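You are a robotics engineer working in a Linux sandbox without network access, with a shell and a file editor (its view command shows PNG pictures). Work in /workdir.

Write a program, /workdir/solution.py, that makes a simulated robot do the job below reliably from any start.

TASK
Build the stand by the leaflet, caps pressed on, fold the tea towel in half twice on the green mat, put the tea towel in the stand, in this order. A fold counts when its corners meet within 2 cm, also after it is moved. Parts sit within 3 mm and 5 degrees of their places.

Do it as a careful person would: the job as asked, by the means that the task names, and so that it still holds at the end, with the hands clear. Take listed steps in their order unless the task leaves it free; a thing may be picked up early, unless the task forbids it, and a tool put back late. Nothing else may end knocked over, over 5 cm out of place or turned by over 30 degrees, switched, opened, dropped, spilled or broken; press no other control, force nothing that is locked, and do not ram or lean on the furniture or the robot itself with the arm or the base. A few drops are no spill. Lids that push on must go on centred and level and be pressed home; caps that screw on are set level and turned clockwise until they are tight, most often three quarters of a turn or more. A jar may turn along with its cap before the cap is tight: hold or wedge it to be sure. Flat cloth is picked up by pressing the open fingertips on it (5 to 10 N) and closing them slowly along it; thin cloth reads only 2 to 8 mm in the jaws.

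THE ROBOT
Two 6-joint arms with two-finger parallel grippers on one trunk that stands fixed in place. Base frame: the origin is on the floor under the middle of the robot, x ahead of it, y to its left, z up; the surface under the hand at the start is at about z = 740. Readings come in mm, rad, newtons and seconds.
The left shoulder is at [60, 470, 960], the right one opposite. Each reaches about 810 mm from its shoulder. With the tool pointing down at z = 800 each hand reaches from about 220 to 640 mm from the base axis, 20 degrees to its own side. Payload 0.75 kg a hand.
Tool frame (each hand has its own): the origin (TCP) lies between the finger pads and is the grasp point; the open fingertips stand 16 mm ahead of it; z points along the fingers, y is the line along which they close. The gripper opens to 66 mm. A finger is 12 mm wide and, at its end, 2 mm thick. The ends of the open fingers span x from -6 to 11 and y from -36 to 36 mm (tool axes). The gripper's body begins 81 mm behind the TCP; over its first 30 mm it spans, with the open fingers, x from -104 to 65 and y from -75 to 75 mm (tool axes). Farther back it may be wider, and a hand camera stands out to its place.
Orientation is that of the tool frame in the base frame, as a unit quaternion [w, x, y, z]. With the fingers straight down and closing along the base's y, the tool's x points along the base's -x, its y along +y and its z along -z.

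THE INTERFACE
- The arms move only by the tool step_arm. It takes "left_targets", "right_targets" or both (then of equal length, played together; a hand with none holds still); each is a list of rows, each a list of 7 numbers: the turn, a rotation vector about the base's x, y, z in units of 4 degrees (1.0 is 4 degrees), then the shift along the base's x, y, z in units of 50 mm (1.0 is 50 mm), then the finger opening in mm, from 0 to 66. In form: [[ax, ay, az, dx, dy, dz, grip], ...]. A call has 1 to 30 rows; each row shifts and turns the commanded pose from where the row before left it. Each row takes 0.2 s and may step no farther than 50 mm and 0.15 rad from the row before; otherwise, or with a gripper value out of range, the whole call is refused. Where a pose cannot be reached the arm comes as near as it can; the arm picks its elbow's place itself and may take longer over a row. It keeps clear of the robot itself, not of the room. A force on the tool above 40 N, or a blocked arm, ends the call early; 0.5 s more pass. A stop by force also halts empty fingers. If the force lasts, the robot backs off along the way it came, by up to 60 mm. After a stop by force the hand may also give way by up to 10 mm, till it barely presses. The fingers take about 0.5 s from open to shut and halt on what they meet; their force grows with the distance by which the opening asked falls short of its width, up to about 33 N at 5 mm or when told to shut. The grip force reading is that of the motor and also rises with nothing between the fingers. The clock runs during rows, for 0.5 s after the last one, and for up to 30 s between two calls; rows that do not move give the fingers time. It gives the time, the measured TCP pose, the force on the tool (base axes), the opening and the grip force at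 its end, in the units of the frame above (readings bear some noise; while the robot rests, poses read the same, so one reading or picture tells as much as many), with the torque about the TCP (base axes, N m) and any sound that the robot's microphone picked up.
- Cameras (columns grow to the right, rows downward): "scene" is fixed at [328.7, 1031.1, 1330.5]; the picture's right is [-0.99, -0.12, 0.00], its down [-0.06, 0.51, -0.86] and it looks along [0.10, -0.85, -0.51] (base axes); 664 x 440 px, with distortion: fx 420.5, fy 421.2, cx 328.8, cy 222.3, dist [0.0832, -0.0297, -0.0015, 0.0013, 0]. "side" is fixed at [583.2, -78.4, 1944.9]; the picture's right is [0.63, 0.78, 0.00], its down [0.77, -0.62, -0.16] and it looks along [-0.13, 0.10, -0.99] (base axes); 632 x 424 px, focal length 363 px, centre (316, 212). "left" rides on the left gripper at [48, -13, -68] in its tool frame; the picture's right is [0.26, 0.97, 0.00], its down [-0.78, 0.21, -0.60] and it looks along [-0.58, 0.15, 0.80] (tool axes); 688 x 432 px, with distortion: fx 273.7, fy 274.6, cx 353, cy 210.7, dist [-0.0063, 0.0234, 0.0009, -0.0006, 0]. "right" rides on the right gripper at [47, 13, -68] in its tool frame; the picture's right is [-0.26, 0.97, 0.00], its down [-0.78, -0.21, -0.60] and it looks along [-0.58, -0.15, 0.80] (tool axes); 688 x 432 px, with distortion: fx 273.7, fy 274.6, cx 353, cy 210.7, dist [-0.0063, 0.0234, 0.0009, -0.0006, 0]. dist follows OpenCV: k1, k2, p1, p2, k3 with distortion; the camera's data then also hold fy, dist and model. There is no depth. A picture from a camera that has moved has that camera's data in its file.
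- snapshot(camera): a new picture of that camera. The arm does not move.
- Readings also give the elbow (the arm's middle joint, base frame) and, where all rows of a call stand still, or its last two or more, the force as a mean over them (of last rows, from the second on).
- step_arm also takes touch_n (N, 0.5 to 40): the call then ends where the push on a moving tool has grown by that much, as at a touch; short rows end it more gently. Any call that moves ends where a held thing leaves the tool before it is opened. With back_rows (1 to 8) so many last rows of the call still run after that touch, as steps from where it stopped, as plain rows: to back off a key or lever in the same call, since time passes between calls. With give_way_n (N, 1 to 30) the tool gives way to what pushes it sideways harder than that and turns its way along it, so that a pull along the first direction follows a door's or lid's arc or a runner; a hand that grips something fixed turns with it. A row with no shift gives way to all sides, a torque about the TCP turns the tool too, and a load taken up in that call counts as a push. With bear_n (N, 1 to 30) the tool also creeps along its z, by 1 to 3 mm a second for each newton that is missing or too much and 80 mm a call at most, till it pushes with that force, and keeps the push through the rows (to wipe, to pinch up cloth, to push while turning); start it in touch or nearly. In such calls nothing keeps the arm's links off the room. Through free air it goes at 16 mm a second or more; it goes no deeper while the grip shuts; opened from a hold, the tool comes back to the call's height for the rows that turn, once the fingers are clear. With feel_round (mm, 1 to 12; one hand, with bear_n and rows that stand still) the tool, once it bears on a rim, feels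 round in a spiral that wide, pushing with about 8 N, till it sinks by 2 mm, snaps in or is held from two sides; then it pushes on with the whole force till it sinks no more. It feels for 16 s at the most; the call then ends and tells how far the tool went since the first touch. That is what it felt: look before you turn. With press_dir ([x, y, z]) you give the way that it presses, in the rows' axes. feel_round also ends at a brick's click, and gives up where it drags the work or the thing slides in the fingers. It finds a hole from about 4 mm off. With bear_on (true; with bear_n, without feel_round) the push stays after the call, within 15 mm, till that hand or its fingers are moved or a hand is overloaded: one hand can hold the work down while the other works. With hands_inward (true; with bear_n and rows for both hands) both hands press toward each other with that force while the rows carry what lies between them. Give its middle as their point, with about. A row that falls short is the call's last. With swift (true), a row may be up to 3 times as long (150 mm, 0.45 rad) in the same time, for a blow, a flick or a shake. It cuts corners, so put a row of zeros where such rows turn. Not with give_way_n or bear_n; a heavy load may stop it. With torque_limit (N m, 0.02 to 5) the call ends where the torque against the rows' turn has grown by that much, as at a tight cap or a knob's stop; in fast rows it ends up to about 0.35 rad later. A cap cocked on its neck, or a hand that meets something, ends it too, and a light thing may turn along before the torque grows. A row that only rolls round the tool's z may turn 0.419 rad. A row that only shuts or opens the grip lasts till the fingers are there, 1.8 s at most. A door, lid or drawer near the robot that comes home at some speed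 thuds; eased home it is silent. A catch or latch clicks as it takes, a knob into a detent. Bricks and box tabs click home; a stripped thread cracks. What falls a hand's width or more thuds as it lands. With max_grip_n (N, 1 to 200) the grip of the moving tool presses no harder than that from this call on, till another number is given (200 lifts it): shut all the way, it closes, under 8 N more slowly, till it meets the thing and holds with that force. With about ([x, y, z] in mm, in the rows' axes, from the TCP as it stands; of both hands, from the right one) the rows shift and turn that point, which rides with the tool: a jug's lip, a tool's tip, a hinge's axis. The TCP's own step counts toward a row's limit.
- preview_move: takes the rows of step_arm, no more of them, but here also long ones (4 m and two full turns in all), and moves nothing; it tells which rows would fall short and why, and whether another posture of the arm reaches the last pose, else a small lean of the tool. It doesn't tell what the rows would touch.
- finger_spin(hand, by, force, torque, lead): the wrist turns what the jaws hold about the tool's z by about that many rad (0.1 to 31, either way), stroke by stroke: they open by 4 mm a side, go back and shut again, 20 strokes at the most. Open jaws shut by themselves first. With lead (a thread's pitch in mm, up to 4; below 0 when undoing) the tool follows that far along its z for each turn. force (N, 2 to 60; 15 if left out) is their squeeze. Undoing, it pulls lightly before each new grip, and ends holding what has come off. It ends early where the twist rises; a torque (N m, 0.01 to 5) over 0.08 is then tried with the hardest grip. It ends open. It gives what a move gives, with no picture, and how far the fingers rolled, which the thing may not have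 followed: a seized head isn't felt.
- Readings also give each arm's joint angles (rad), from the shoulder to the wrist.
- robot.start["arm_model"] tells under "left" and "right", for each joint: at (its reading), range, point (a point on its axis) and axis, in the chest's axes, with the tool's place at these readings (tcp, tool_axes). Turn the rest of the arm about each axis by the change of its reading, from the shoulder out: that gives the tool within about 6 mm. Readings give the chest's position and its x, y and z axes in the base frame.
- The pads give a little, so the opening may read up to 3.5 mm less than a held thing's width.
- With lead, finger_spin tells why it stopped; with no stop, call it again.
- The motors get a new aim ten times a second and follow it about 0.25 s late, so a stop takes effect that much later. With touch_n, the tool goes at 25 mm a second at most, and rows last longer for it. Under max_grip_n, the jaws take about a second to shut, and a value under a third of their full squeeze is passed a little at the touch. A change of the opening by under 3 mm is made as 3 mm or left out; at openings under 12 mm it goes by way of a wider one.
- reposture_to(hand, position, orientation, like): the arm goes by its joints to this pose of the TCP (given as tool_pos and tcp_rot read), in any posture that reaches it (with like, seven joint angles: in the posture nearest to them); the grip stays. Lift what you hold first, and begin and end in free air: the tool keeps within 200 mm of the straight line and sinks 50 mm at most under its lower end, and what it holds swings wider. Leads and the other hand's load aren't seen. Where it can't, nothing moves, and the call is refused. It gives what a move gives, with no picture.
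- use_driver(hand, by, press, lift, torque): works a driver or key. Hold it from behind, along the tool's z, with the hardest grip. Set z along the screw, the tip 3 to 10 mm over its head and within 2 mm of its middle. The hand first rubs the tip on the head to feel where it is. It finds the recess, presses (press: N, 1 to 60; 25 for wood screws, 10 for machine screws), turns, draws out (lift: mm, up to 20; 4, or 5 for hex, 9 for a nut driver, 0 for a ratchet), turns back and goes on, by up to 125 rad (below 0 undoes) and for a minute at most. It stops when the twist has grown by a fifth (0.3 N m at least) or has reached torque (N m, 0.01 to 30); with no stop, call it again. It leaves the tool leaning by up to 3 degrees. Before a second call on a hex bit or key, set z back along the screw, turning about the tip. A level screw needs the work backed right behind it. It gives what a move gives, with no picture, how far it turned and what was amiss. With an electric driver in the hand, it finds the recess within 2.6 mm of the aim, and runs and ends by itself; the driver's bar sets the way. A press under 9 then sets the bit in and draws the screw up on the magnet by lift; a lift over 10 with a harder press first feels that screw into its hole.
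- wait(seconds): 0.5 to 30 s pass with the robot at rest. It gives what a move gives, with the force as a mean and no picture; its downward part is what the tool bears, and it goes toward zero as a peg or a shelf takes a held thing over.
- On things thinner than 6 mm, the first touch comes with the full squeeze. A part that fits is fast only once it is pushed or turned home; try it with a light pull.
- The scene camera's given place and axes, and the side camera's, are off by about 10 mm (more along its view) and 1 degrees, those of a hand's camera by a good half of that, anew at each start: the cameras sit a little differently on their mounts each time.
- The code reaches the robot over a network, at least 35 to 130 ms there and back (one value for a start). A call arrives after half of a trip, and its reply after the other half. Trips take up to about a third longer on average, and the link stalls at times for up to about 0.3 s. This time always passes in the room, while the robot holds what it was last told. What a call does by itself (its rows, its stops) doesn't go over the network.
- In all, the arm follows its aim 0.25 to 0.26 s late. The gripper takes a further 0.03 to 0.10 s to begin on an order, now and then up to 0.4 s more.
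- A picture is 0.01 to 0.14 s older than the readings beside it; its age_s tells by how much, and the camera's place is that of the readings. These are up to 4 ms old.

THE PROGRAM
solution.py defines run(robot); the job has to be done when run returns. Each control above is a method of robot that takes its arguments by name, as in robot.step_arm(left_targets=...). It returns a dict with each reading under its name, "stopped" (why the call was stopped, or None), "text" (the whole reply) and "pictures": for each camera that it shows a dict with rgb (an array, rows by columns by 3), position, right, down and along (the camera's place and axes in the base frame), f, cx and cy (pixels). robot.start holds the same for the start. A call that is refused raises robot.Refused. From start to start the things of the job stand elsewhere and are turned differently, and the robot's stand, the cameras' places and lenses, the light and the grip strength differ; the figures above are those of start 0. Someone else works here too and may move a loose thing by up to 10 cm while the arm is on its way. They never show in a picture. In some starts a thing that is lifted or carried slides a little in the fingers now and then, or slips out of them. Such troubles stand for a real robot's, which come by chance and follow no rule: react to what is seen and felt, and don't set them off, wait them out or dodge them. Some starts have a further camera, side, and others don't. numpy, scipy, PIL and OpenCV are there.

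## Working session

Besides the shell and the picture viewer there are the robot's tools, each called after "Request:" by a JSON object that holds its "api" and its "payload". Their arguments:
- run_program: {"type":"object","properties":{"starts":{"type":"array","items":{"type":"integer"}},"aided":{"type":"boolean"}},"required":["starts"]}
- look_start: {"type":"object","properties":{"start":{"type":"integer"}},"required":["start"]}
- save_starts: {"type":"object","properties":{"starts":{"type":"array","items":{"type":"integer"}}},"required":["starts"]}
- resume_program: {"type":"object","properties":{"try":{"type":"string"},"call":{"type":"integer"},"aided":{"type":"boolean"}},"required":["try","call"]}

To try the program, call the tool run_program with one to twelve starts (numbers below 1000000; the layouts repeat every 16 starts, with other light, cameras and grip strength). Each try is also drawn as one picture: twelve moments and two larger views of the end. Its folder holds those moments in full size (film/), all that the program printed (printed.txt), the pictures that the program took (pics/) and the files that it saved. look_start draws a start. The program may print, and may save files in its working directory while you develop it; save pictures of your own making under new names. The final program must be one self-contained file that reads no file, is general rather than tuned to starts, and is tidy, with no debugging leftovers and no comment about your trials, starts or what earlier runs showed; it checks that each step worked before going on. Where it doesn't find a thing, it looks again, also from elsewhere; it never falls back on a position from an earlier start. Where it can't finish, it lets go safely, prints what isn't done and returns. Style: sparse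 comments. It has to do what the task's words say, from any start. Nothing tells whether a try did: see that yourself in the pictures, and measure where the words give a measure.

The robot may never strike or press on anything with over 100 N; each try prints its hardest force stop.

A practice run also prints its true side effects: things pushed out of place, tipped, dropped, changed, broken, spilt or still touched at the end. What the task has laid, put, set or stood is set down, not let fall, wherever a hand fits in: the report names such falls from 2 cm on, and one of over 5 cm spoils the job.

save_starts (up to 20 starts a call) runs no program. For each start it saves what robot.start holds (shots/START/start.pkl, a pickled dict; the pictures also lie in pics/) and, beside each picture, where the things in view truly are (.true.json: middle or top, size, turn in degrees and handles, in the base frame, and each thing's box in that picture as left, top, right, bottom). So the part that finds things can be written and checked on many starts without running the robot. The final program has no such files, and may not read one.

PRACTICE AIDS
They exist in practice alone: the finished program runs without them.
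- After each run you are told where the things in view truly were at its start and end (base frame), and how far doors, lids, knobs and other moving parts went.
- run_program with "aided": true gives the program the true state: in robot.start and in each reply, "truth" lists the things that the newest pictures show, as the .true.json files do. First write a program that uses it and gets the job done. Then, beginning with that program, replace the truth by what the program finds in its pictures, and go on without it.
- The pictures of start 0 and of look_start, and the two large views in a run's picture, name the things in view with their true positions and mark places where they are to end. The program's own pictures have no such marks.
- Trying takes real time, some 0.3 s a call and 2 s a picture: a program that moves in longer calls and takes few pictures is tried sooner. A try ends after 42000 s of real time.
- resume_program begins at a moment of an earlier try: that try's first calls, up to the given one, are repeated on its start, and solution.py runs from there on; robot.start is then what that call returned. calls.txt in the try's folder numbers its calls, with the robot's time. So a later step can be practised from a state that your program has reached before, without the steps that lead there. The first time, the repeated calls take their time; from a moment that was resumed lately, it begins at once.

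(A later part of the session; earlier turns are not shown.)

```bash
cd /workdir && cat src/g_build.py | sed -n 1,290p
```

```text
# ---------------------------------------------------------------- building the stand

MIDDLE, ROOMY = np.array([[430.0, 0.0, CLOTH], [390.0, -30.0, CLOTH + 2]])
ACROSS = rz(np.pi / 2)
LEAFLET = [(LONG, frame([0, -DOWEL_Y, 0])), (LONG, frame([0, DOWEL_Y, 0])),
           (SHORT, frame([DOWEL_X, 0, 11], ACROSS)), (SHORT, frame([-DOWEL_X, 0, 11], ACROSS)),
           (LONG, frame([0, -DOWEL_Y, 22])), (LONG, frame([0, DOWEL_Y, 22])),
           (SHORT, frame([DOWEL_X, 0, 33], ACROSS)), (SHORT, frame([-DOWEL_X, 0, 33], ACROSS)),
           (BOARD, frame([DOWEL_X, 0, 44], ACROSS))]
CAP_SEATS = np.array([[-DOWEL_X, y, SLATS_TOP + CAP_HEIGHT / 2] for y in (-DOWEL_Y, DOWEL_Y)])
CARRY = {'left': TABLE + 50, 'right': BASE + WOOD_TOP + 22}
LEFT_VIEWS = ((300, 420, 5), (410, 330, 5), (520, 430, 5), (640, 350, 12), (750, 400, 25))
RIGHT_VIEWS = ((330, -430, 5), (500, -380, 5))
LEFT_SIDE, RIGHT_SIDE, BOTH_SIDES = ((200, 60), (900, 780)), ((180, -780), (820, -100)), ((180, -780), (900, 780))
FLAT_VIEWS, FALLEN_VIEWS = ((190, 9, 9), (250, 9, 20), (330, 22, 15)), ((260, 24, 5), (330, 24, 15))
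TIPPED_VIEWS = (230, 9, 35), (260, 9, 28), (200, 9, 8), (230, 9, -20)
PECKS = np.array([[0, 0, 0], [0, 0, 0], [0, 2, 0], [0, -2, 0], [-2, 0, 0], [2, 0, 0]])


def spine(bar, pose):
    return apply(pose, np.linspace(*bar.holes, 40)[2:-2])


def side_lean(arm, pose):
    """How far the hand has to lean across a slat at pose to reach it."""
    grip = leaned(arm, tool_pose(pose[:3, 3] + TIP * UP, bearing(pose[:, 0])), pose[:3, 3], margin=0.03)
    return np.arcsin(abs(grip[2, 1]))


def holds_on_edge(arm):
    return arm.opening < (SLAT_HEIGHT + SLAT_WIDTH) / 2 - 1


class Builder(Hands):
    """Puts the stand together. The left hand passes the parts to the right one by laying them on the mat."""

    def __init__(self, robot):
        super().__init__(robot)
        self.mat = self.swap = self.stand = self.board = None
        self.slats, self.caps, self.built, self.capped = [], [], [], []
        self.troubled, self.misses = False, 0
        self.trials = []  #dev

    def prepare(self):
        shots = []
        for arm in self.arms:
            self.resync(arm, tool_pose(arm.shoulder + [260, 0, 40], 0))
        for arm in self.arms:
            for pose in calibration_poses(arm, MIDDLE):
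                self.move(arm, pose)
                shots.append(self.shoot(arm, 'cal'))
            self.rest(arm)
        if calibrate(self.arms, shots, MIDDLE) > 1:
            raise Trouble('the hand cameras could not be calibrated')
        self.mat = find_mat(shots)
        self.swap = np.array([self.mat[0, 3] - 154, 0.3 * self.mat[1, 3], TABLE])

    def survey(self, arm, views):
        return [self.look(arm, np.array([x, y, TRAY]), 0, 370, 10, tilt, 'survey') for x, y, tilt in views]

    def survey_parts(self):
        """Finds the loose slats and caps; after a trouble they may lie anywhere."""
        shots, region = self.survey(self.left, LEFT_VIEWS), BOTH_SIDES if self.troubled else LEFT_SIDE
        for arm, views in zip(self.arms, ((), RIGHT_VIEWS)) if self.troubled else ():
            shots += self.survey(arm, [(x, arm.side * 130, 8) for x in (600, 450, 300)] + list(views))
            self.rest(arm)
        fitted = [apply(spot, points) for bar, spot in self.built for points in bar.shape.corners]
        shots = [shot.without(fitted + [seat + points for seat in CAP_SEATS for points in CAP], self.stand) for shot in shots]
        self.slats, self.caps = find_slats(shots, *region), find_caps(shots, *region)
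        say('SLATS', *['%s(%d,%d,%d)%.2f' % (bar.name[0], *pose[:3, 3], merit) for bar, pose, merit in self.slats], np.array(self.caps).ravel())  #dev
        return shots

    def tipped_slat(self, bar, shots):
        """A slat of that kind that lies on its edge, as (arm, bar, pose), if too few lie flat and there is one."""
        flat = [slat for slat in self.slats if slat[2] > max(0.7, 0.8 * self.slats[0][2])]
        if sum(part[0] is bar for part in flat + self.built) < 4:
            guesses = distinct(flat + [guess for shot in shots for guess in tipped_guesses(shot, TIPPED[bar])])
            for guess in [pose for kind, pose, _ in guesses if kind.tipped][:5]:
                arm = self.nearer_arm(guess[:3, 3])
                try:
                    return arm, TIPPED[bar], self.measure(arm, TIPPED[bar], guess)
                except Trouble:
                    self.rest(arm)
        return None

    def nearer_arm(self, spot):
        return self.left if spot[1] > -20 else self.right

    def survey_stand(self):
        shots = self.survey(self.right, RIGHT_VIEWS)
        pose, reds = find_stand(shots, self.mat, SLAT_HEIGHT * (len(self.built) // 2), *RIGHT_SIDE)
        if reds < 0.3:
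            raise Trouble('the base of the stand was not found')
        self.stand = pose
        return shots

    def stand_shape(self):
        corners = [apply(spot, block) for bar, spot in self.built for block in bar.shape.blocks]
        return stand_shape([(pair.min(0), pair.max(0)) for pair in corners] + [(seat - 11, seat + 11) for seat in self.capped])

    def measure_stand(self, bar=None, held=None):
        """Brings the stand's pose up to date from two close views."""
        for surveyed in (False, True):
            ahead = bearing(self.stand[:, 0])
            shots = [self.look(self.right, apply(self.stand, spot), ahead + turn, 270, 12, tilt, 'stand')
                     for spot, turn, tilt in (([-100, 60, 0], -0.2, 16), ([100, -60, 0], 1.5, 18))]
            if bar:
                shots = [shot.without(bar.shape.corners, shot.tool @ held) for shot in shots]
            shape = self.stand_shape()
            pose = search(shape, self.stand, shots, np.array([6, 6, 0, 0, 0, 2]))
            pose, support = fit(shape, pose, shots, np.array([3, 3, 1, 0.1, 0.1, 1]))
            say('STAND', pose[:3, 3], float(deg(bearing(pose[:, 0]))), support, 'moved', (inverse(self.stand) @ pose)[:3, 3], deg(turn_of(inverse(self.stand) @ pose)))  #dev
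            keep('stand', self.calls, pose, len(self.built))  #dev
            if support > (0.45 if surveyed or norm((pose - self.stand)[:2, 3]) < 3 else 0.6):
                self.stand = pose
                return shots
            self.survey_stand()
        raise Trouble('the stand was not found')

    def check_stand(self, bar, held):
        """One more look at the stand, with the hand turned as it is for a long slat."""
        shot = self.look(self.right, apply(self.stand, [-100, 60, 0]), bearing(self.stand[:, 0]) - 0.2, 230, 12, 16, 'check')
        shot = shot.without(bar.shape.corners, shot.tool @ held)
        pose, support = fit(self.stand_shape(), self.stand, [shot], np.array([1, 1, 0.1, 0.05, 0.05, 0.3]))
        say('   check', support, (inverse(self.stand) @ pose)[:3, 3])  #dev
        if support < 0.5 or norm((pose - self.stand)[:2, 3]) > 2:
            self.measure_stand(bar, held)
        elif bar is LONG:
            self.stand = pose

    def measure(self, arm, bar, guess):
        """The pose of the bar that lies nearest to guess."""
        for _ in range(3):
            centre, shots, pose, merit = apply(guess, [0, 0, SLAT_HEIGHT]), [], guess, 0
            for view in FALLEN_VIEWS if bar is FALLEN else TIPPED_VIEWS if bar.tipped else FLAT_VIEWS:
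                shots.append(self.look(arm, centre, handy(arm, centre, bearing(guess[:, 1])), *view, tag='bar'))
                if bar in (BOARD, FALLEN):
                    found = [find_board(shots[-1], bar, guess)]
                elif bar.tipped:
                    found = [find_tipped(shots[-1], bar, guess)]
                else:
                    found = [slat[1:] for slat in find_slats(shots, centre[:2] - 220, centre[:2] + 220) if slat[0] is bar]
                found = [option for option in found if norm(option[0][:2, 3] - centre[:2]) < 130]
                nearest = min(found or [(guess, 0)], key=lambda option: norm(option[0][:2, 3] - centre[:2]))
                pose, merit = nearest if nearest[1] > merit else (pose, merit)
                say('BAR', bar.name, pose[:3, 3], float(deg(bearing(pose[:, 0]))), float(merit), len(found))  #dev
                if merit > (0.55 if bar is BOARD else 0.7):
                    break
            if merit < 0.45:
                break
            if norm(pose[:2, 3] - centre[:2]) < 20:
                return pose
            guess = pose
        raise Trouble(f'a {bar.name} is not where it was')

    def take(self, arm, bar, pose):
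        """Grips a bar in its middle; returns its pose in the hand."""
        tips = apply(pose, [0, 0, SIGN_GRIP if bar is BOARD else 3.5])
        grip = tool_pose(tips + TIP * UP, handy(arm, tips, bearing(pose[:, 0])))
        grip = leaned(arm, grip, tips, margin=0.03)
        grip = raised(grip, 6 * np.abs(grip[2, :2]).sum())
        width = self.grasp(arm, grip, 22 if bar is BOARD else 38 if bar.tipped else 32)
        say('TAKE', arm.name, bar.name, width, (inverse(arm.pose) @ pose)[:3, 3], deg(np.arcsin(grip[2, :2])))  #dev
        if not (4.5 < width < 9.5 if bar is BOARD else 7.5 < width < 19.5):
            self.let_go(arm)
            raise Trouble(f'the {arm.name} hand missed a {bar.name}')
        return squared(inverse(arm.pose) @ pose)

    def put(self, arm, held, pose, height, *by_way_of, wider=14.0):
        """Sets the held thing down at pose, carrying it at the given height."""
        tool = pose @ inverse(held)
        self.travel(arm, *by_way_of, raised(tool, height - pose[2, 3]), raised(tool, 20), height=height + (tool - pose)[2, 3])
        self.lower(arm, tool)
        self.let_go(arm, wider)

    def lay_on_swap(self, arm, held):
        """A tipped slat is set down where the hand has room to lean, so far that it settles on its face."""
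        pose = frame(ROOMY if holds_on_edge(arm) else self.swap, rz(np.sign(held[0, 0]) * arm.side * np.pi / 2))
        place = frame(ROOMY + [12, 0, 7], ry(-rad(46)) @ pose[:3, :3]) if holds_on_edge(arm) else pose
        clear_of_leaflet = shifted(arm.goal, [min(self.mat[0, 3] + 20 - arm.goal[0, 3], 0), 0, CARRY[arm.name] + held[2, 3] - arm.goal[2, 3]])
        self.put(arm, held, place, CARRY[arm.name], *[clear_of_leaflet] * (arm is self.left))
        return pose

    def park_board(self, lift):
        """Eases the price board up by lift and takes it out between the dowels to a bare spot of the table."""
        if self.board is not None:
            self.stand_board_up()
        arm, shots = self.right, self.survey_stand()
        pose = self.measure(arm, BOARD, self.stand @ frame(axes=ACROSS) if self.board is None else self.board)
        footprint = [[x, y, 0] for x in range(-120, 121, 10) for y in (-20, 0, 20)]
        spots = [raised(self.stand @ frame([x, y, 0]), TABLE - BASE) for x, y in ((0, -190), (40, -190), (80, -190), (0, -170))]
        spot = max(spots, key=lambda spot: min(share_of(WOOD, apply(spot, footprint), shots), 0.95))
        held = self.take(arm, BOARD, pose)
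        spot = spot if held[0, 0] < 0 else spot @ HALF_TURN
        between = np.abs(apply(inverse(self.stand) @ pose, BOARD.holes)[:, 0]).max() < 70
        height = BASE + 12 if between else CARRY[arm.name]
        gate = at_height(spots[0][:3, 3], height + held[2, 3])
        try:
            self.move(arm, raised(arm.goal, lift), speed=8)
            self.put(arm, held, spot, height, *(frame(gate, tool[:3, :3]) for tool in (arm.goal, spot @ inverse(held))))
        finally:
            level = BASE if apply(inverse(self.stand), arm.goal[:3, 3])[1] > -113 else TABLE
            self.board = frame(at_height(arm.goal[:3, 3], level), rz(bearing((arm.goal @ held)[:, 0])))
        self.measure_stand()

    def stand_board_up(self):
        """If the price board has fallen, the right hand holds it up by its edges for the left one to take by its faces."""
        left, right = self.arms
        try:
            pose = self.measure(right, FALLEN, self.board)
        except Trouble:
            return
        gap = -113 - apply(inverse(self.stand) @ pose, [45, 21, 0])[1] - SIGN_TOP / 2
        if -20 < gap < 25:
            self.shove(right, at_height(apply(pose, [0, 15, 0]), TABLE + 9), (gap - 45) * self.stand[:3, 1])
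            pose = self.measure(right, FALLEN, shifted(pose, (gap - 40) * self.stand[:3, 1]))
        tips = at_height(apply(pose, [45, 21, 0]), self.board[2, 3] + 1.5)
        if not 47 < self.grasp(right, leaned(right, tip_pose(tips, handy(right, tips, bearing(pose[:, 0]))), tips), OPEN) < 56:
            self.let_go(right)
            raise Trouble('the right hand missed the fallen price board')
        aloft, grip = frame(ROOMY + 160 * UP, rz(-0.4) @ rx(np.pi / 4)), tip_pose(SIGN_GRIP * UP, np.pi)
        tool = aloft @ frame([0, -SLAT_HEIGHT / 2, SLAT_WIDTH / 2], rz(np.pi) @ rx(np.pi / 2)) @ grip
        self.travel(right, aloft @ inverse(pose) @ right.pose)
        self.travel(left, shifted(tool, -90 * tool[:3, 2]), opening=40)
        self.move(left, tool, speed=50)
        self.settle(left, right, within=1.5)
        self.shoot(left, 'handover'); peek(self, 'handover')  #dev
        if not 4.5 < self.jaws(left, 0) < 11:
            self.let_go(left, OPEN)
            raise Trouble('the left hand missed the price board')
        say('HANDOVER', left.opening, right.opening, left.force, right.force)  #dev
        self.let_go(right)
        self.rest(right)
        self.board = frame(self.swap, ACROSS)
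        self.put(left, inverse(grip), self.board, CARRY['left'])
        self.rest(left)
        self.board = self.measure(right, BOARD, self.board)

    def bring_near(self, arm, bar, pose):
        """Rakes a slat toward the robot with the shut fingers until it can be gripped, as far as the table is bare."""
        centre, heading = pose[:3, 3], arm.natural_heading(pose[:3, 3])
        ahead = toward(heading + wrap(bearing(pose[:, 1]) - heading, np.pi))
        shot, by = self.look(arm, centre - 125 * ahead, heading, 260, 4, 4, 'lane'), -20 * ahead
        while norm(by) < 120 and side_lean(arm, shifted(pose, by)) > rad(11):
            lane = apply(shifted(pose, by - 24 * ahead - SLAT_HEIGHT * UP), np.linspace(*bar.holes * [1.1, 1, 1], 40))
            if share_of(WOOD, lane, [shot]) < 0.93:
                break
            by -= 5 * ahead
        points = [centre + 16 * ahead + 3 * UP + share * by for share in (0, 0.3, 0.6, 1)]
        hook = [tip_pose(point, heading, least_pitch(arm, point, heading, 0.08, 45)) for point in points]
        self.travel(arm, raised(hook[0], 45), raised(hook[0], 18), opening=0)
        self.settle(arm, within=2)
        self.move_together({arm: hook[:1]}, speed=30, push={arm: -2 * UP})
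        say('DRAG', centre, by, apply(arm.pose, TIP * UP) - apply(arm.goal, TIP * UP), arm.force); self.shoot(arm, 'rake')  #dev
        self.move_together({arm: hook[1:]}, speed=40, push={arm: -2 * UP})
        self.move(arm, raised(shifted(hook[-1], 6 * ahead), 50), speed=100)
        self.jaws(arm, OPEN)
        return shifted(pose, by)

    def pass_slat(self, bar):
        """Lays a slat of that kind where the right hand takes it: a tipped or stray one first, else the nearest."""
        if not any(slat[0] is bar for slat in self.slats):
            shots = self.survey_parts()
            tipped = self.troubled and self.tipped_slat(bar, shots)
            if tipped:
                return self.hand_over(*tipped)
        ranks = {k: (merit < 0.75, pose[1, 3] > 130, norm(pose[:2, 3] - self.left.shoulder[:2]))
                 for k, (kind, pose, merit) in enumerate(self.slats) if kind is bar}
        if not ranks:
            raise Trouble(f'no {bar.name} was found')
        pose = self.slats.pop(min(ranks, key=ranks.get))[1]
        if norm(pose[:2, 3] - self.swap[:2]) < 30:
            return pose
        arm = self.nearer_arm(pose[:3, 3])
        pose = self.measure(arm, bar, pose)
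        for _ in range(3):
            if side_lean(arm, pose) < rad(17):
                break
            pose = self.measure(arm, bar, self.bring_near(arm, bar, pose))
        return self.hand_over(arm, bar, pose)

    def hand_over(self, arm, bar, pose):
        pose = self.lay_on_swap(arm, self.take(arm, bar, pose))
        self.rest(arm)
        return pose

    def take_to_mount(self, bar, guess):
        """The right hand takes a bar; returns its exact pose in the hand and a picture of it there."""
```

```bash
cd /workdir && cat src/g_build.py | sed -n 290,562p
```

```text
        """The right hand takes a bar; returns its exact pose in the hand and a picture of it there."""
        arm = self.right
        pose = self.measure(arm, bar, guess)
        if pose[:3, 0] @ guess[:3, 0] < 0:
            pose = pose @ HALF_TURN
        held = self.take(arm, bar, pose)
        if bar is not BOARD and holds_on_edge(arm):
            return self.take_to_mount(bar, self.lay_on_swap(arm, held))
        shot = self.shoot(arm, 'ref')
        pose, support = fit(bar.shape, shot.tool @ held, [shot], np.array([0.01, 1, 0.1, 0.1, 0.1, 0.5]))
        held = inverse(shot.tool) @ pose
        say('HELD', held[:3, 3], float(deg(wrap(bearing(held[:, 0]), np.pi))), deg(held[2, :2]), support)  #dev
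        if support < 0.3 and bar is not BOARD:
            raise Trouble(f'a {bar.name} does not lie in the hand as it should')
        return held, shot

    def wiggle(self, arm, held, depth, bias):
        """Sinks by depth while the ends of the held bar wander, so that each hole passes over its dowel."""
        start, rows = arm.goal, []
        for k in range(1, 41):
            wrist = frame(-HAND * UP, spin(held[:3, 1] * rad(0.65) * np.sin(np.pi * k / 10))) @ frame(HAND * UP)
            swing = held @ frame(axes=rz(rad(1.3) * np.sin(np.pi * k / 4))) @ inverse(held)
            rows.append(arm.reading_for(raised(start, -depth * k / 40) @ wrist @ swing) + bias)
        arm.goal = raised(start, -depth)
        return self.send({arm: rows})

    def mount(self, bar, spot, held, before):
        """Threads the held bar on its dowels, the taller one first, and lowers it; False if it is still in the hand."""
        arm, ends = self.right, bar.holes * [1, 1, 0]
        tool = self.stand @ spot @ inverse(held)
        if bar is not BOARD and tool[:3, 0] @ toward(handy(arm, tool[:3, 3], heading_of(tool))) > 0:
            spot = spot @ HALF_TURN
        tops = np.where(apply(spot, ends)[:, 0] > 0, WOOD_TOP, RED_TOP)

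        def pivot(tag):
            rough, fine = pivot_in_hand(before, self.shoot(arm, tag), bar, held)
            return rough - error if np.isnan(fine) else fine

        def heights(angle):
            return apply(inverse(self.stand) @ arm.pose @ pivoted(held, angle), ends)[:, 2]

        self.check_stand(bar, held)
        place = self.stand @ shifted(spot, PECKS[self.misses % len(PECKS)])
        aim = raised(place, tops.max() - spot[2, 3]) @ inverse(held)
        self.travel(arm, raised(aim, 20), height=aim[2, 3] + 20)
        bias = self.home_in(arm, raised(aim, 6), within=0.55)
        rough, fine = pivot_in_hand(before, self.shoot(arm, 'hover'), bar, held)
        seat = raised(arm.goal, (place @ inverse(held) - arm.goal)[2, 3])
        at = (apply(inverse(self.stand) @ arm.pose @ held, ends) - apply(spot, ends))[:, :2].ravel()  #dev
        if abs(rough) > rad(1.8) if np.isnan(fine) else not -1.1 < deg(fine) < 0.6:
            say('SLID')  #dev
            self.move(arm, raised(aim, 30))
            return False
        error = np.nan_to_num(rough - fine)
        angle = rough - error
        for top in np.unique(tops)[::-1]:
            stopped = self.wiggle(arm, held, heights(angle)[tops == top].max() - top + 6, bias)
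            if not stopped and heights(angle).min() > top - 4.5 and bar is not LONG:
                self.press(arm, [6, 10], aim[2, 3] - 4)
            angle = pivot('engaged')
            say('PECK', bar.name, self.misses, heights(angle) - tops, float(deg(angle)), at, (apply(inverse(self.stand) @ arm.pose @ held, ends) - apply(spot, ends))[:, :2].ravel(), arm.force)  #dev
            if stopped or heights(angle)[tops == top].max() > top - 2:
                break
        else:
            self.sink(arm, [raised(seat, -2)], bias, 3.0)
            if heights(angle).mean() > spot[2, 3] + 2:
                self.press(arm, [6, 10], seat[2, 3] + 1)
            say('SEAT', heights(0) - spot[2, 3], arm.force, (inverse(self.stand @ spot) @ arm.pose @ held)[:3, 3])  #dev
            if heights(0).mean() < spot[2, 3] + 5.5:
                self.let_go(arm)
                return True
            angle = pivot('stuck')
        self.misses += 1
        level = raised(place, min(heights(angle).max(), tops.max()) - spot[2, 3]) @ inverse(pivoted(held, angle))
        level = level if abs(angle) > rad(4) else arm.goal
        self.move(arm, level, raised(level, aim[2, 3] + 35 - level[2, 3]), speed=60)
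        if arm.force[2] > -5.5 or abs(pivot('lifted') - angle) < rad(6):
            return False
        self.move(arm, level, speed=60)
        self.let_go(arm)
        raise Trouble(f'a {bar.name} sticks on its dowels')

    def fetch_and_mount(self, bar, spot):
        self.misses = 0
        if bar is BOARD and self.troubled:
            self.stand_board_up()
        guess = self.board if bar is BOARD else self.pass_slat(bar)
        for _ in range(10):
            held, before = self.take_to_mount(bar, guess)
            if self.mount(bar, spot, held, before):
                return
            if bar is BOARD:
                self.put(self.right, held, self.right.taken @ held, CARRY['right'])
            else:
                guess = self.lay_on_swap(self.right, held)
            self.measure_stand()
        raise Trouble(f'a {bar.name} does not go on its dowels')

    def sits(self, bar, spot, felt):
        """Whether the pictures show the bar at its spot; they have to show it more clearly if it was not felt to seat."""
        shots = self.measure_stand()
        share = share_of(bar.colour, spine(bar, self.stand @ spot), shots)
        _, support = fit(bar.shape, self.stand @ spot, shots, np.array([1, 1, 1, 0.1, 0.1, 0.3]))
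        say('BUILT', len(self.built), float(share), float(support), 'call', self.calls, felt)  #dev
        return support + 0.3 * share > (0.5 if bar is BOARD else 0.58 if felt else 0.89) and (felt or share > 0.5)

    def add(self, count):
        """Puts on the part that the leaflet has after so many others."""
        bar, spot = LEAFLET[count]
        if len(self.built) == count:
            if not (self.troubled and self.sits(bar, spot, felt=False)):
                self.fetch_and_mount(bar, spot)
            self.built.append((bar, spot))
        if not self.sits(bar, spot, felt=True):
            self.built.pop()
            raise Trouble(f'a {bar.name} is not in its place')

    def measure_cap(self, arm, spot, least=0.8):
        """The pose of the cap near spot, and how well it fits."""
        for _ in range(3):
            heading = arm.natural_heading(spot)
            shots = [self.look(arm, spot, heading, 160, 14, 12, 'cap')]
            found = find_caps(shots, spot[:2] - 130, spot[:2] + 130, spot[2])
            if not found:
                break
            aimed, spot = spot, min(found, key=lambda cap: norm(cap - spot))
            if norm(aimed - spot) < 25:
                shots.append(self.look(arm, spot, heading - arm.side * 0.5, 190, 14, 38, 'cap'))
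                pose, overlap = cap_pose(shots, spot)
                say('CAP', pose[:3, 3], pose[:3, 2], overlap)  #dev
                if overlap > least:
                    return pose, overlap
        raise Trouble('a cap is not where it was')

    def take_cap(self, arm, pose, grip):
        width = self.grasp(arm, grip, 38)
        say('TAKE cap', width, (inverse(arm.pose) @ pose)[:3, 3], deg(np.arcsin(grip[2, :2])))  #dev
        if not 19 < width < 25:
            self.let_go(arm)
            raise Trouble(f'the {arm.name} hand missed a cap')
        held = inverse(arm.pose) @ pose
        held[1, 3] = 0
        return held

    def take_upright_cap(self, arm, pose):
        tips = pose[:3, 3] - 2 * UP
        grip = leaned(arm, tool_pose(tips + TIP * UP, arm.natural_heading(tips)), pose[:3, 3] + 3 * UP, margin=0.01)
        return self.take_cap(arm, frame(pose[:3, 3], rz(heading_of(grip))), grip)

    def put_cap(self, arm, held, tool):
        """Sets the held cap down at the place of tool, with the hand turned that way; it rights itself from a small tilt."""
        axes, heading = (tool @ held)[:3, :3], arm.natural_heading(arm.goal[:3, 3])
        place = frame(tool[:3, 3] - (np.concatenate(CAP) @ axes[2]).min() * UP, axes)
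        nearer = arm.shoulder + min(norm((arm.goal[:3, 3] - arm.shoulder)[:2]), 500) * toward(heading)
        self.put(arm, held, place, CARRY[arm.name] + 5, tool_pose(at_height(nearer, CARRY[arm.name] + 20), heading), wider=24)
        return place[:3, 3]

    def turn_cap(self, arm, pose):
        """Takes a cap that is not upright with the hand leaning one way and sets it down leaning the other."""
        centre, head = pose[:3, 3], pose[:3, 2]
        heading = bearing(head) if head[2] > -0.9 else arm.natural_heading(centre)
        way = np.sign(toward(heading) @ toward(handy(arm, centre, heading)))
        roomy = centre[0] + 140 * np.cos(heading) > 240
        grip = tool_pose(centre, handy(arm, centre, heading), -way * rad(33) * roomy)
        held = self.take_cap(arm, pose, leaned(arm, shifted(grip, -9 * grip[:3, 2]), centre, margin=0.03))
        return self.put_cap(arm, held, tool_pose(self.swap + [0, arm.side * 100 * (way < 0), 0], -arm.side * np.pi / 2, way * rad(35)))

    def upright_cap(self, arm, spot):
        for _ in range(7):
            pose, _ = self.measure_cap(arm, spot)
            if pose[2, 2] > 0.9:
                return pose
            spot = self.turn_cap(arm, pose)
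        raise Trouble('a cap does not stand upright')

    def pass_cap(self):
        """Stands a cap where the right hand takes it."""
        if not self.caps:
            self.survey_parts()
        if not self.caps:
            raise Trouble('no cap was found')
        self.caps.sort(key=lambda spot: norm(spot - self.swap))
        spot = self.caps.pop(0)
        arm = self.nearer_arm(spot)
        pose = self.upright_cap(arm, spot)
        spot = pose[:3, 3]
        if norm((spot - self.swap)[:2]) > 35:
            held = self.take_upright_cap(arm, pose)
            spot = self.put_cap(arm, held, tool_pose(self.swap, arm.natural_heading(self.swap), min(np.arccos(-held[2, 2]), rad(22))))
        self.rest(arm)
        return spot

    def over_dowel(self, seat, held):
        """The tool's pose in which the held cap stands on top of that seat's dowel."""
        arm = self.right
        for again in (False, True):
            if again:
                self.measure_stand()
            top = apply(self.stand, at_height(seat, RED_TOP))
            heading = arm.natural_heading(top)
            shot = self.look(arm, top, heading, 125, 14, 10, 'stub')
            stub, overlap = match(STUB, frame(top), [shot], [red_near(shot, top - 5 * UP, 12)], [2, 2, 0, 0])
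            if overlap > 0.7:
                break
        cap = shot.tool @ held
        seen, covers = match(CAP, cap, [shot], [red_near(shot, cap[:3, 3], 15)], [1, 1, 0, 0])
        say('STUB', stub[:3, 3] - top, overlap, 'in hand', (inverse(cap) @ seen)[:3, 3], covers)  #dev
        if overlap < 0.7 or covers < 0.75 or norm((seen - cap)[:3, 3]) > 4:
            raise Trouble('a cap or its dowel is not where it was')
        return frame(stub[:3, 3] + CAP_HEIGHT / 2 * UP, rz(heading - arm.side * CAMERA_TURN)) @ inverse(seen) @ shot.tool

    def set_cap(self, seat):
        """Fetches a cap and feels it onto its dowel. It is only let go once it has sunk."""
        arm = self.right
        held = self.take_upright_cap(arm, self.upright_cap(arm, self.pass_cap()))
        for _ in range(3):
            aim = self.over_dowel(seat, held)
            aim = shifted(aim, self.trials.pop(0) if self.trials else np.zeros(3))  #dev
            self.move(arm, raised(aim, 22))
            bias = self.home_in(arm, raised(aim, 5), within=0.5)
            self.sink(arm, [raised(arm.goal, -4)], bias, 1.0)
            say('   touch', (arm.pose - aim)[:3, 3], arm.force); t = self.clock  #dev
            felt = self.send({arm: [arm.aim] * 3}, bear_n=8, feel_round=4, press_dir=[0, 0, -1])
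            say('CAPSUNK', self.clock - t, (arm.pose - aim)[:3, 3], arm.opening, felt)  #dev
            went = (arm.pose - aim)[:3, 3]
            if went[2] < -5 and norm(went[:2]) < 7 or self.snaps > len(self.capped):
                self.let_go(arm, 24)
                self.measure_stand()
                return
            self.move(arm, raised(arm.goal, 40), speed=60)
            self.resync(arm, arm.goal)
        raise Trouble('a cap does not go on its dowel')

    def cap_sits(self, seat):
        """Whether there is a cap on that seat's dowel. A cocked one is squeezed upright, across the way that it was held."""
        arm, place = self.right, apply(self.stand, seat)
        try:
            pose, overlap = self.measure_cap(arm, place, 0.6)
        except Trouble:
            return False
        say('CAPPED', pose[:3, 3] - place, overlap)  #dev
        if norm(pose[:3, 3] - place) > 18:
            return False
        if overlap < 0.86 and self.snaps == len(self.capped):
            self.grasp(arm, tool_pose(place + TIP * UP, arm.natural_heading(place) + np.pi / 2), 50)
            self.let_go(arm)
        return True

    def press_cap(self, seat):
        arm, head = self.right, apply(self.stand, seat + CAP_HEIGHT / 2 * UP)
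        above = tool_pose(head + (TIP + 3) * UP, arm.natural_heading(head))
        self.travel(arm, raised(above, 40), raised(above, 14), opening=0)
        self.settle(arm, within=1.5, tries=3)
        self.follow({arm: [above]}, speed=30)
        self.press(arm, [5, 8, 12, 16, 20, 25, 30] if self.snaps == len(self.capped) else [], 0)
        say('PROUD', apply(inverse(self.stand) @ arm.pose, TIP * UP)[2] - SLATS_TOP - CAP_HEIGHT)  #dev
        self.move(arm, raised(arm.pose, 40), speed=60)
        self.jaws(arm, OPEN)

    def add_cap(self, count):
        """Puts on the cap that comes after so many others. Each snaps once as it goes home."""
        seat = CAP_SEATS[count]
        if len(self.capped) == count:
            if not (self.troubled and self.cap_sits(seat)):
                self.set_cap(seat)
                if not self.cap_sits(seat):
                    raise Trouble('a cap did not stay on its dowel')
            if self.snaps == count:
                self.press_cap(seat)
            if self.snaps == count:
                raise Trouble('a cap is not home')
            self.capped.append(seat)
        self.measure_stand()
```

```bash
cd /workdir/dev && sed -n 362,384p ../runs/144_start266/log.txt | cut -c1-220; python3 t99.py 144_start266 641 648 | cut -c1-220; grep -h "CAPPED" ../runs/14[1-4]_start*/log.txt | awk '{gsub(/[\[\]]/," "); print $4}' | sort -n | tr '\n' ' '
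```

```text
TAKE cap 22.4 [-3.14 -0.04 13.51] [-0.  0.]
   shot 637 right stub t 1133.8 [ 330.94 -514.59  857.73]
STUB [-0.2  0.5  0. ] 0.92 in hand [ 0.1  -0.01  0.01] 0.98
      home [1.59 1.69 0.66 0.38] [1 1 1 0 1 0]
      home [ 0.28 -0.08  0.72 -0.19] [0 0 0 0 0 0]
   touch [-0.33  0.22  0.46] [ 0.4 -0.4  1.2]
   STOP stopped in row 3 (right hand): it sank and bears again, or is held from two sides; the commanded pose is now the measured one []
CAPSUNK 4.4 [ 1.51 -0.29 -9.41] 22.4 stopped in row 3 (right hand): it sank and bears again, or is held from two sides; the commanded pose is now the measured one
   SOUND 644 heard: snap
   shot 648 right stand t 1150.8 [ 316.82 -347.24  945.06]
   shot 650 right stand t 1154.7 [ 540.15 -495.12  944.15]
STAND [ 439.99 -407.66  752.13] 0.95 0.65071875 moved [-0.36 -0.    0.32] [-0.02  0.    0.03]
   shot 652 right cap t 1158.7 [ 322.79 -514.17  892.09]
   shot 654 right cap t 1161.2 [ 271.52 -525.26  911.71]
   cap [0.94 0.92 0.87 0.87 0.85 0.88 0.88 0.83] [0.98 0.9  0.86 0.86 0.85 0.9  0.9  0.83]
CAP [ 312.45 -508.93  807.5 ] [0. 0. 1.] 0.94
CAPPED [0.75 0.94 1.95] 0.94
   shot 656 right stand t 1164.3 [ 316.56 -346.27  945.53]
   shot 658 right stand t 1168.2 [ 539.7  -493.16  944.37]
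STAND [ 440.24 -407.53  751.67] 0.83 0.77043855 moved [ 0.24  0.13 -0.45] [ 0.01  0.01 -0.12]
CHECKPOINT cap 1 658 t 1168.2
   shot 661 left cap t 1172.7 [652.18 332.45 845.33]
   shot 664 left cap t 1176.6 [620.53 366.11 865.71]
641 right aim-read deg [ 0.18 -0.24 -0.02 -0.   -0.17 -0.06] dpos [1.38 0.66 1.08] z 829.2 F [ 0.4 -0.4  1.2] slack [ 0.  1.  1.  0. -1.  0.]
642 right aim-read deg [ 0.12 -2.07 -0.55  0.26  2.77 -0.44] dpos [-0.52  0.56 10.98] z 819.3 F [ 1.3 -0.2  4.9] slack [ 0.  1.  1.  0. -1.  0.]
644 right aim-read deg [ 0.   -0.55 -0.21  0.    0.    0.  ] dpos [ 2.9  -0.37  3.07] z 819.3 F [ 0.8 -0.2 -0.4] slack [ 0.    0.   -0.    0.01  0.    0.  ]
645 right aim-read deg [ 0.04 -0.89 -1.   -0.02  0.17  0.1 ] dpos [ 8.27 -0.93  7.63] z 848.1 F [-0.6 -0.9 -2.7] slack [ 0.38 -1.   -1.    0.71  1.   -0.55]
646 right aim-read deg [-0.03 -0.76 -0.91  0.13 -0.05 -0.13] dpos [ 7.11 -0.62  7.12] z 883.5 F [-0.9 -0.8 -2.4] slack [ 0.38 -1.   -1.    1.    1.   -1.  ]
647 right aim-read deg [ 0.36 -0.34 -0.89 -0.24 -0.01  0.32] dpos [4.05 3.46 6.15] z 944.5 F [-2.5 -2.1 -0.8] slack [ 1.  1. -1. -1.  1.  1.]
-0.75 -0.75 -0.75 -0.6 -0.45 -0.3 -0.15 -0.15 -0.15 -0.15 -0.15 -0.15 0. 0. 0.15 0.15 0.3 0.3 0.3 0.45 0.45 0.45 0.6 0.6 0.6 0.75 0.75 0.75 0.75 0.75 0.9 0.9 1.05 1.05 1.2 1.2 1.35 1.35 1.35 1.35 1.5 1.5 1.5 1.5 1.5 1.5 1.65 1.8 1.8 1.8 1.95 1.95 1.95 2.1 2.25 2.25 2.25 2.25 2.4 2.4 2.55 2.85 3. 3. 3.3 3.3 3.75 
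```

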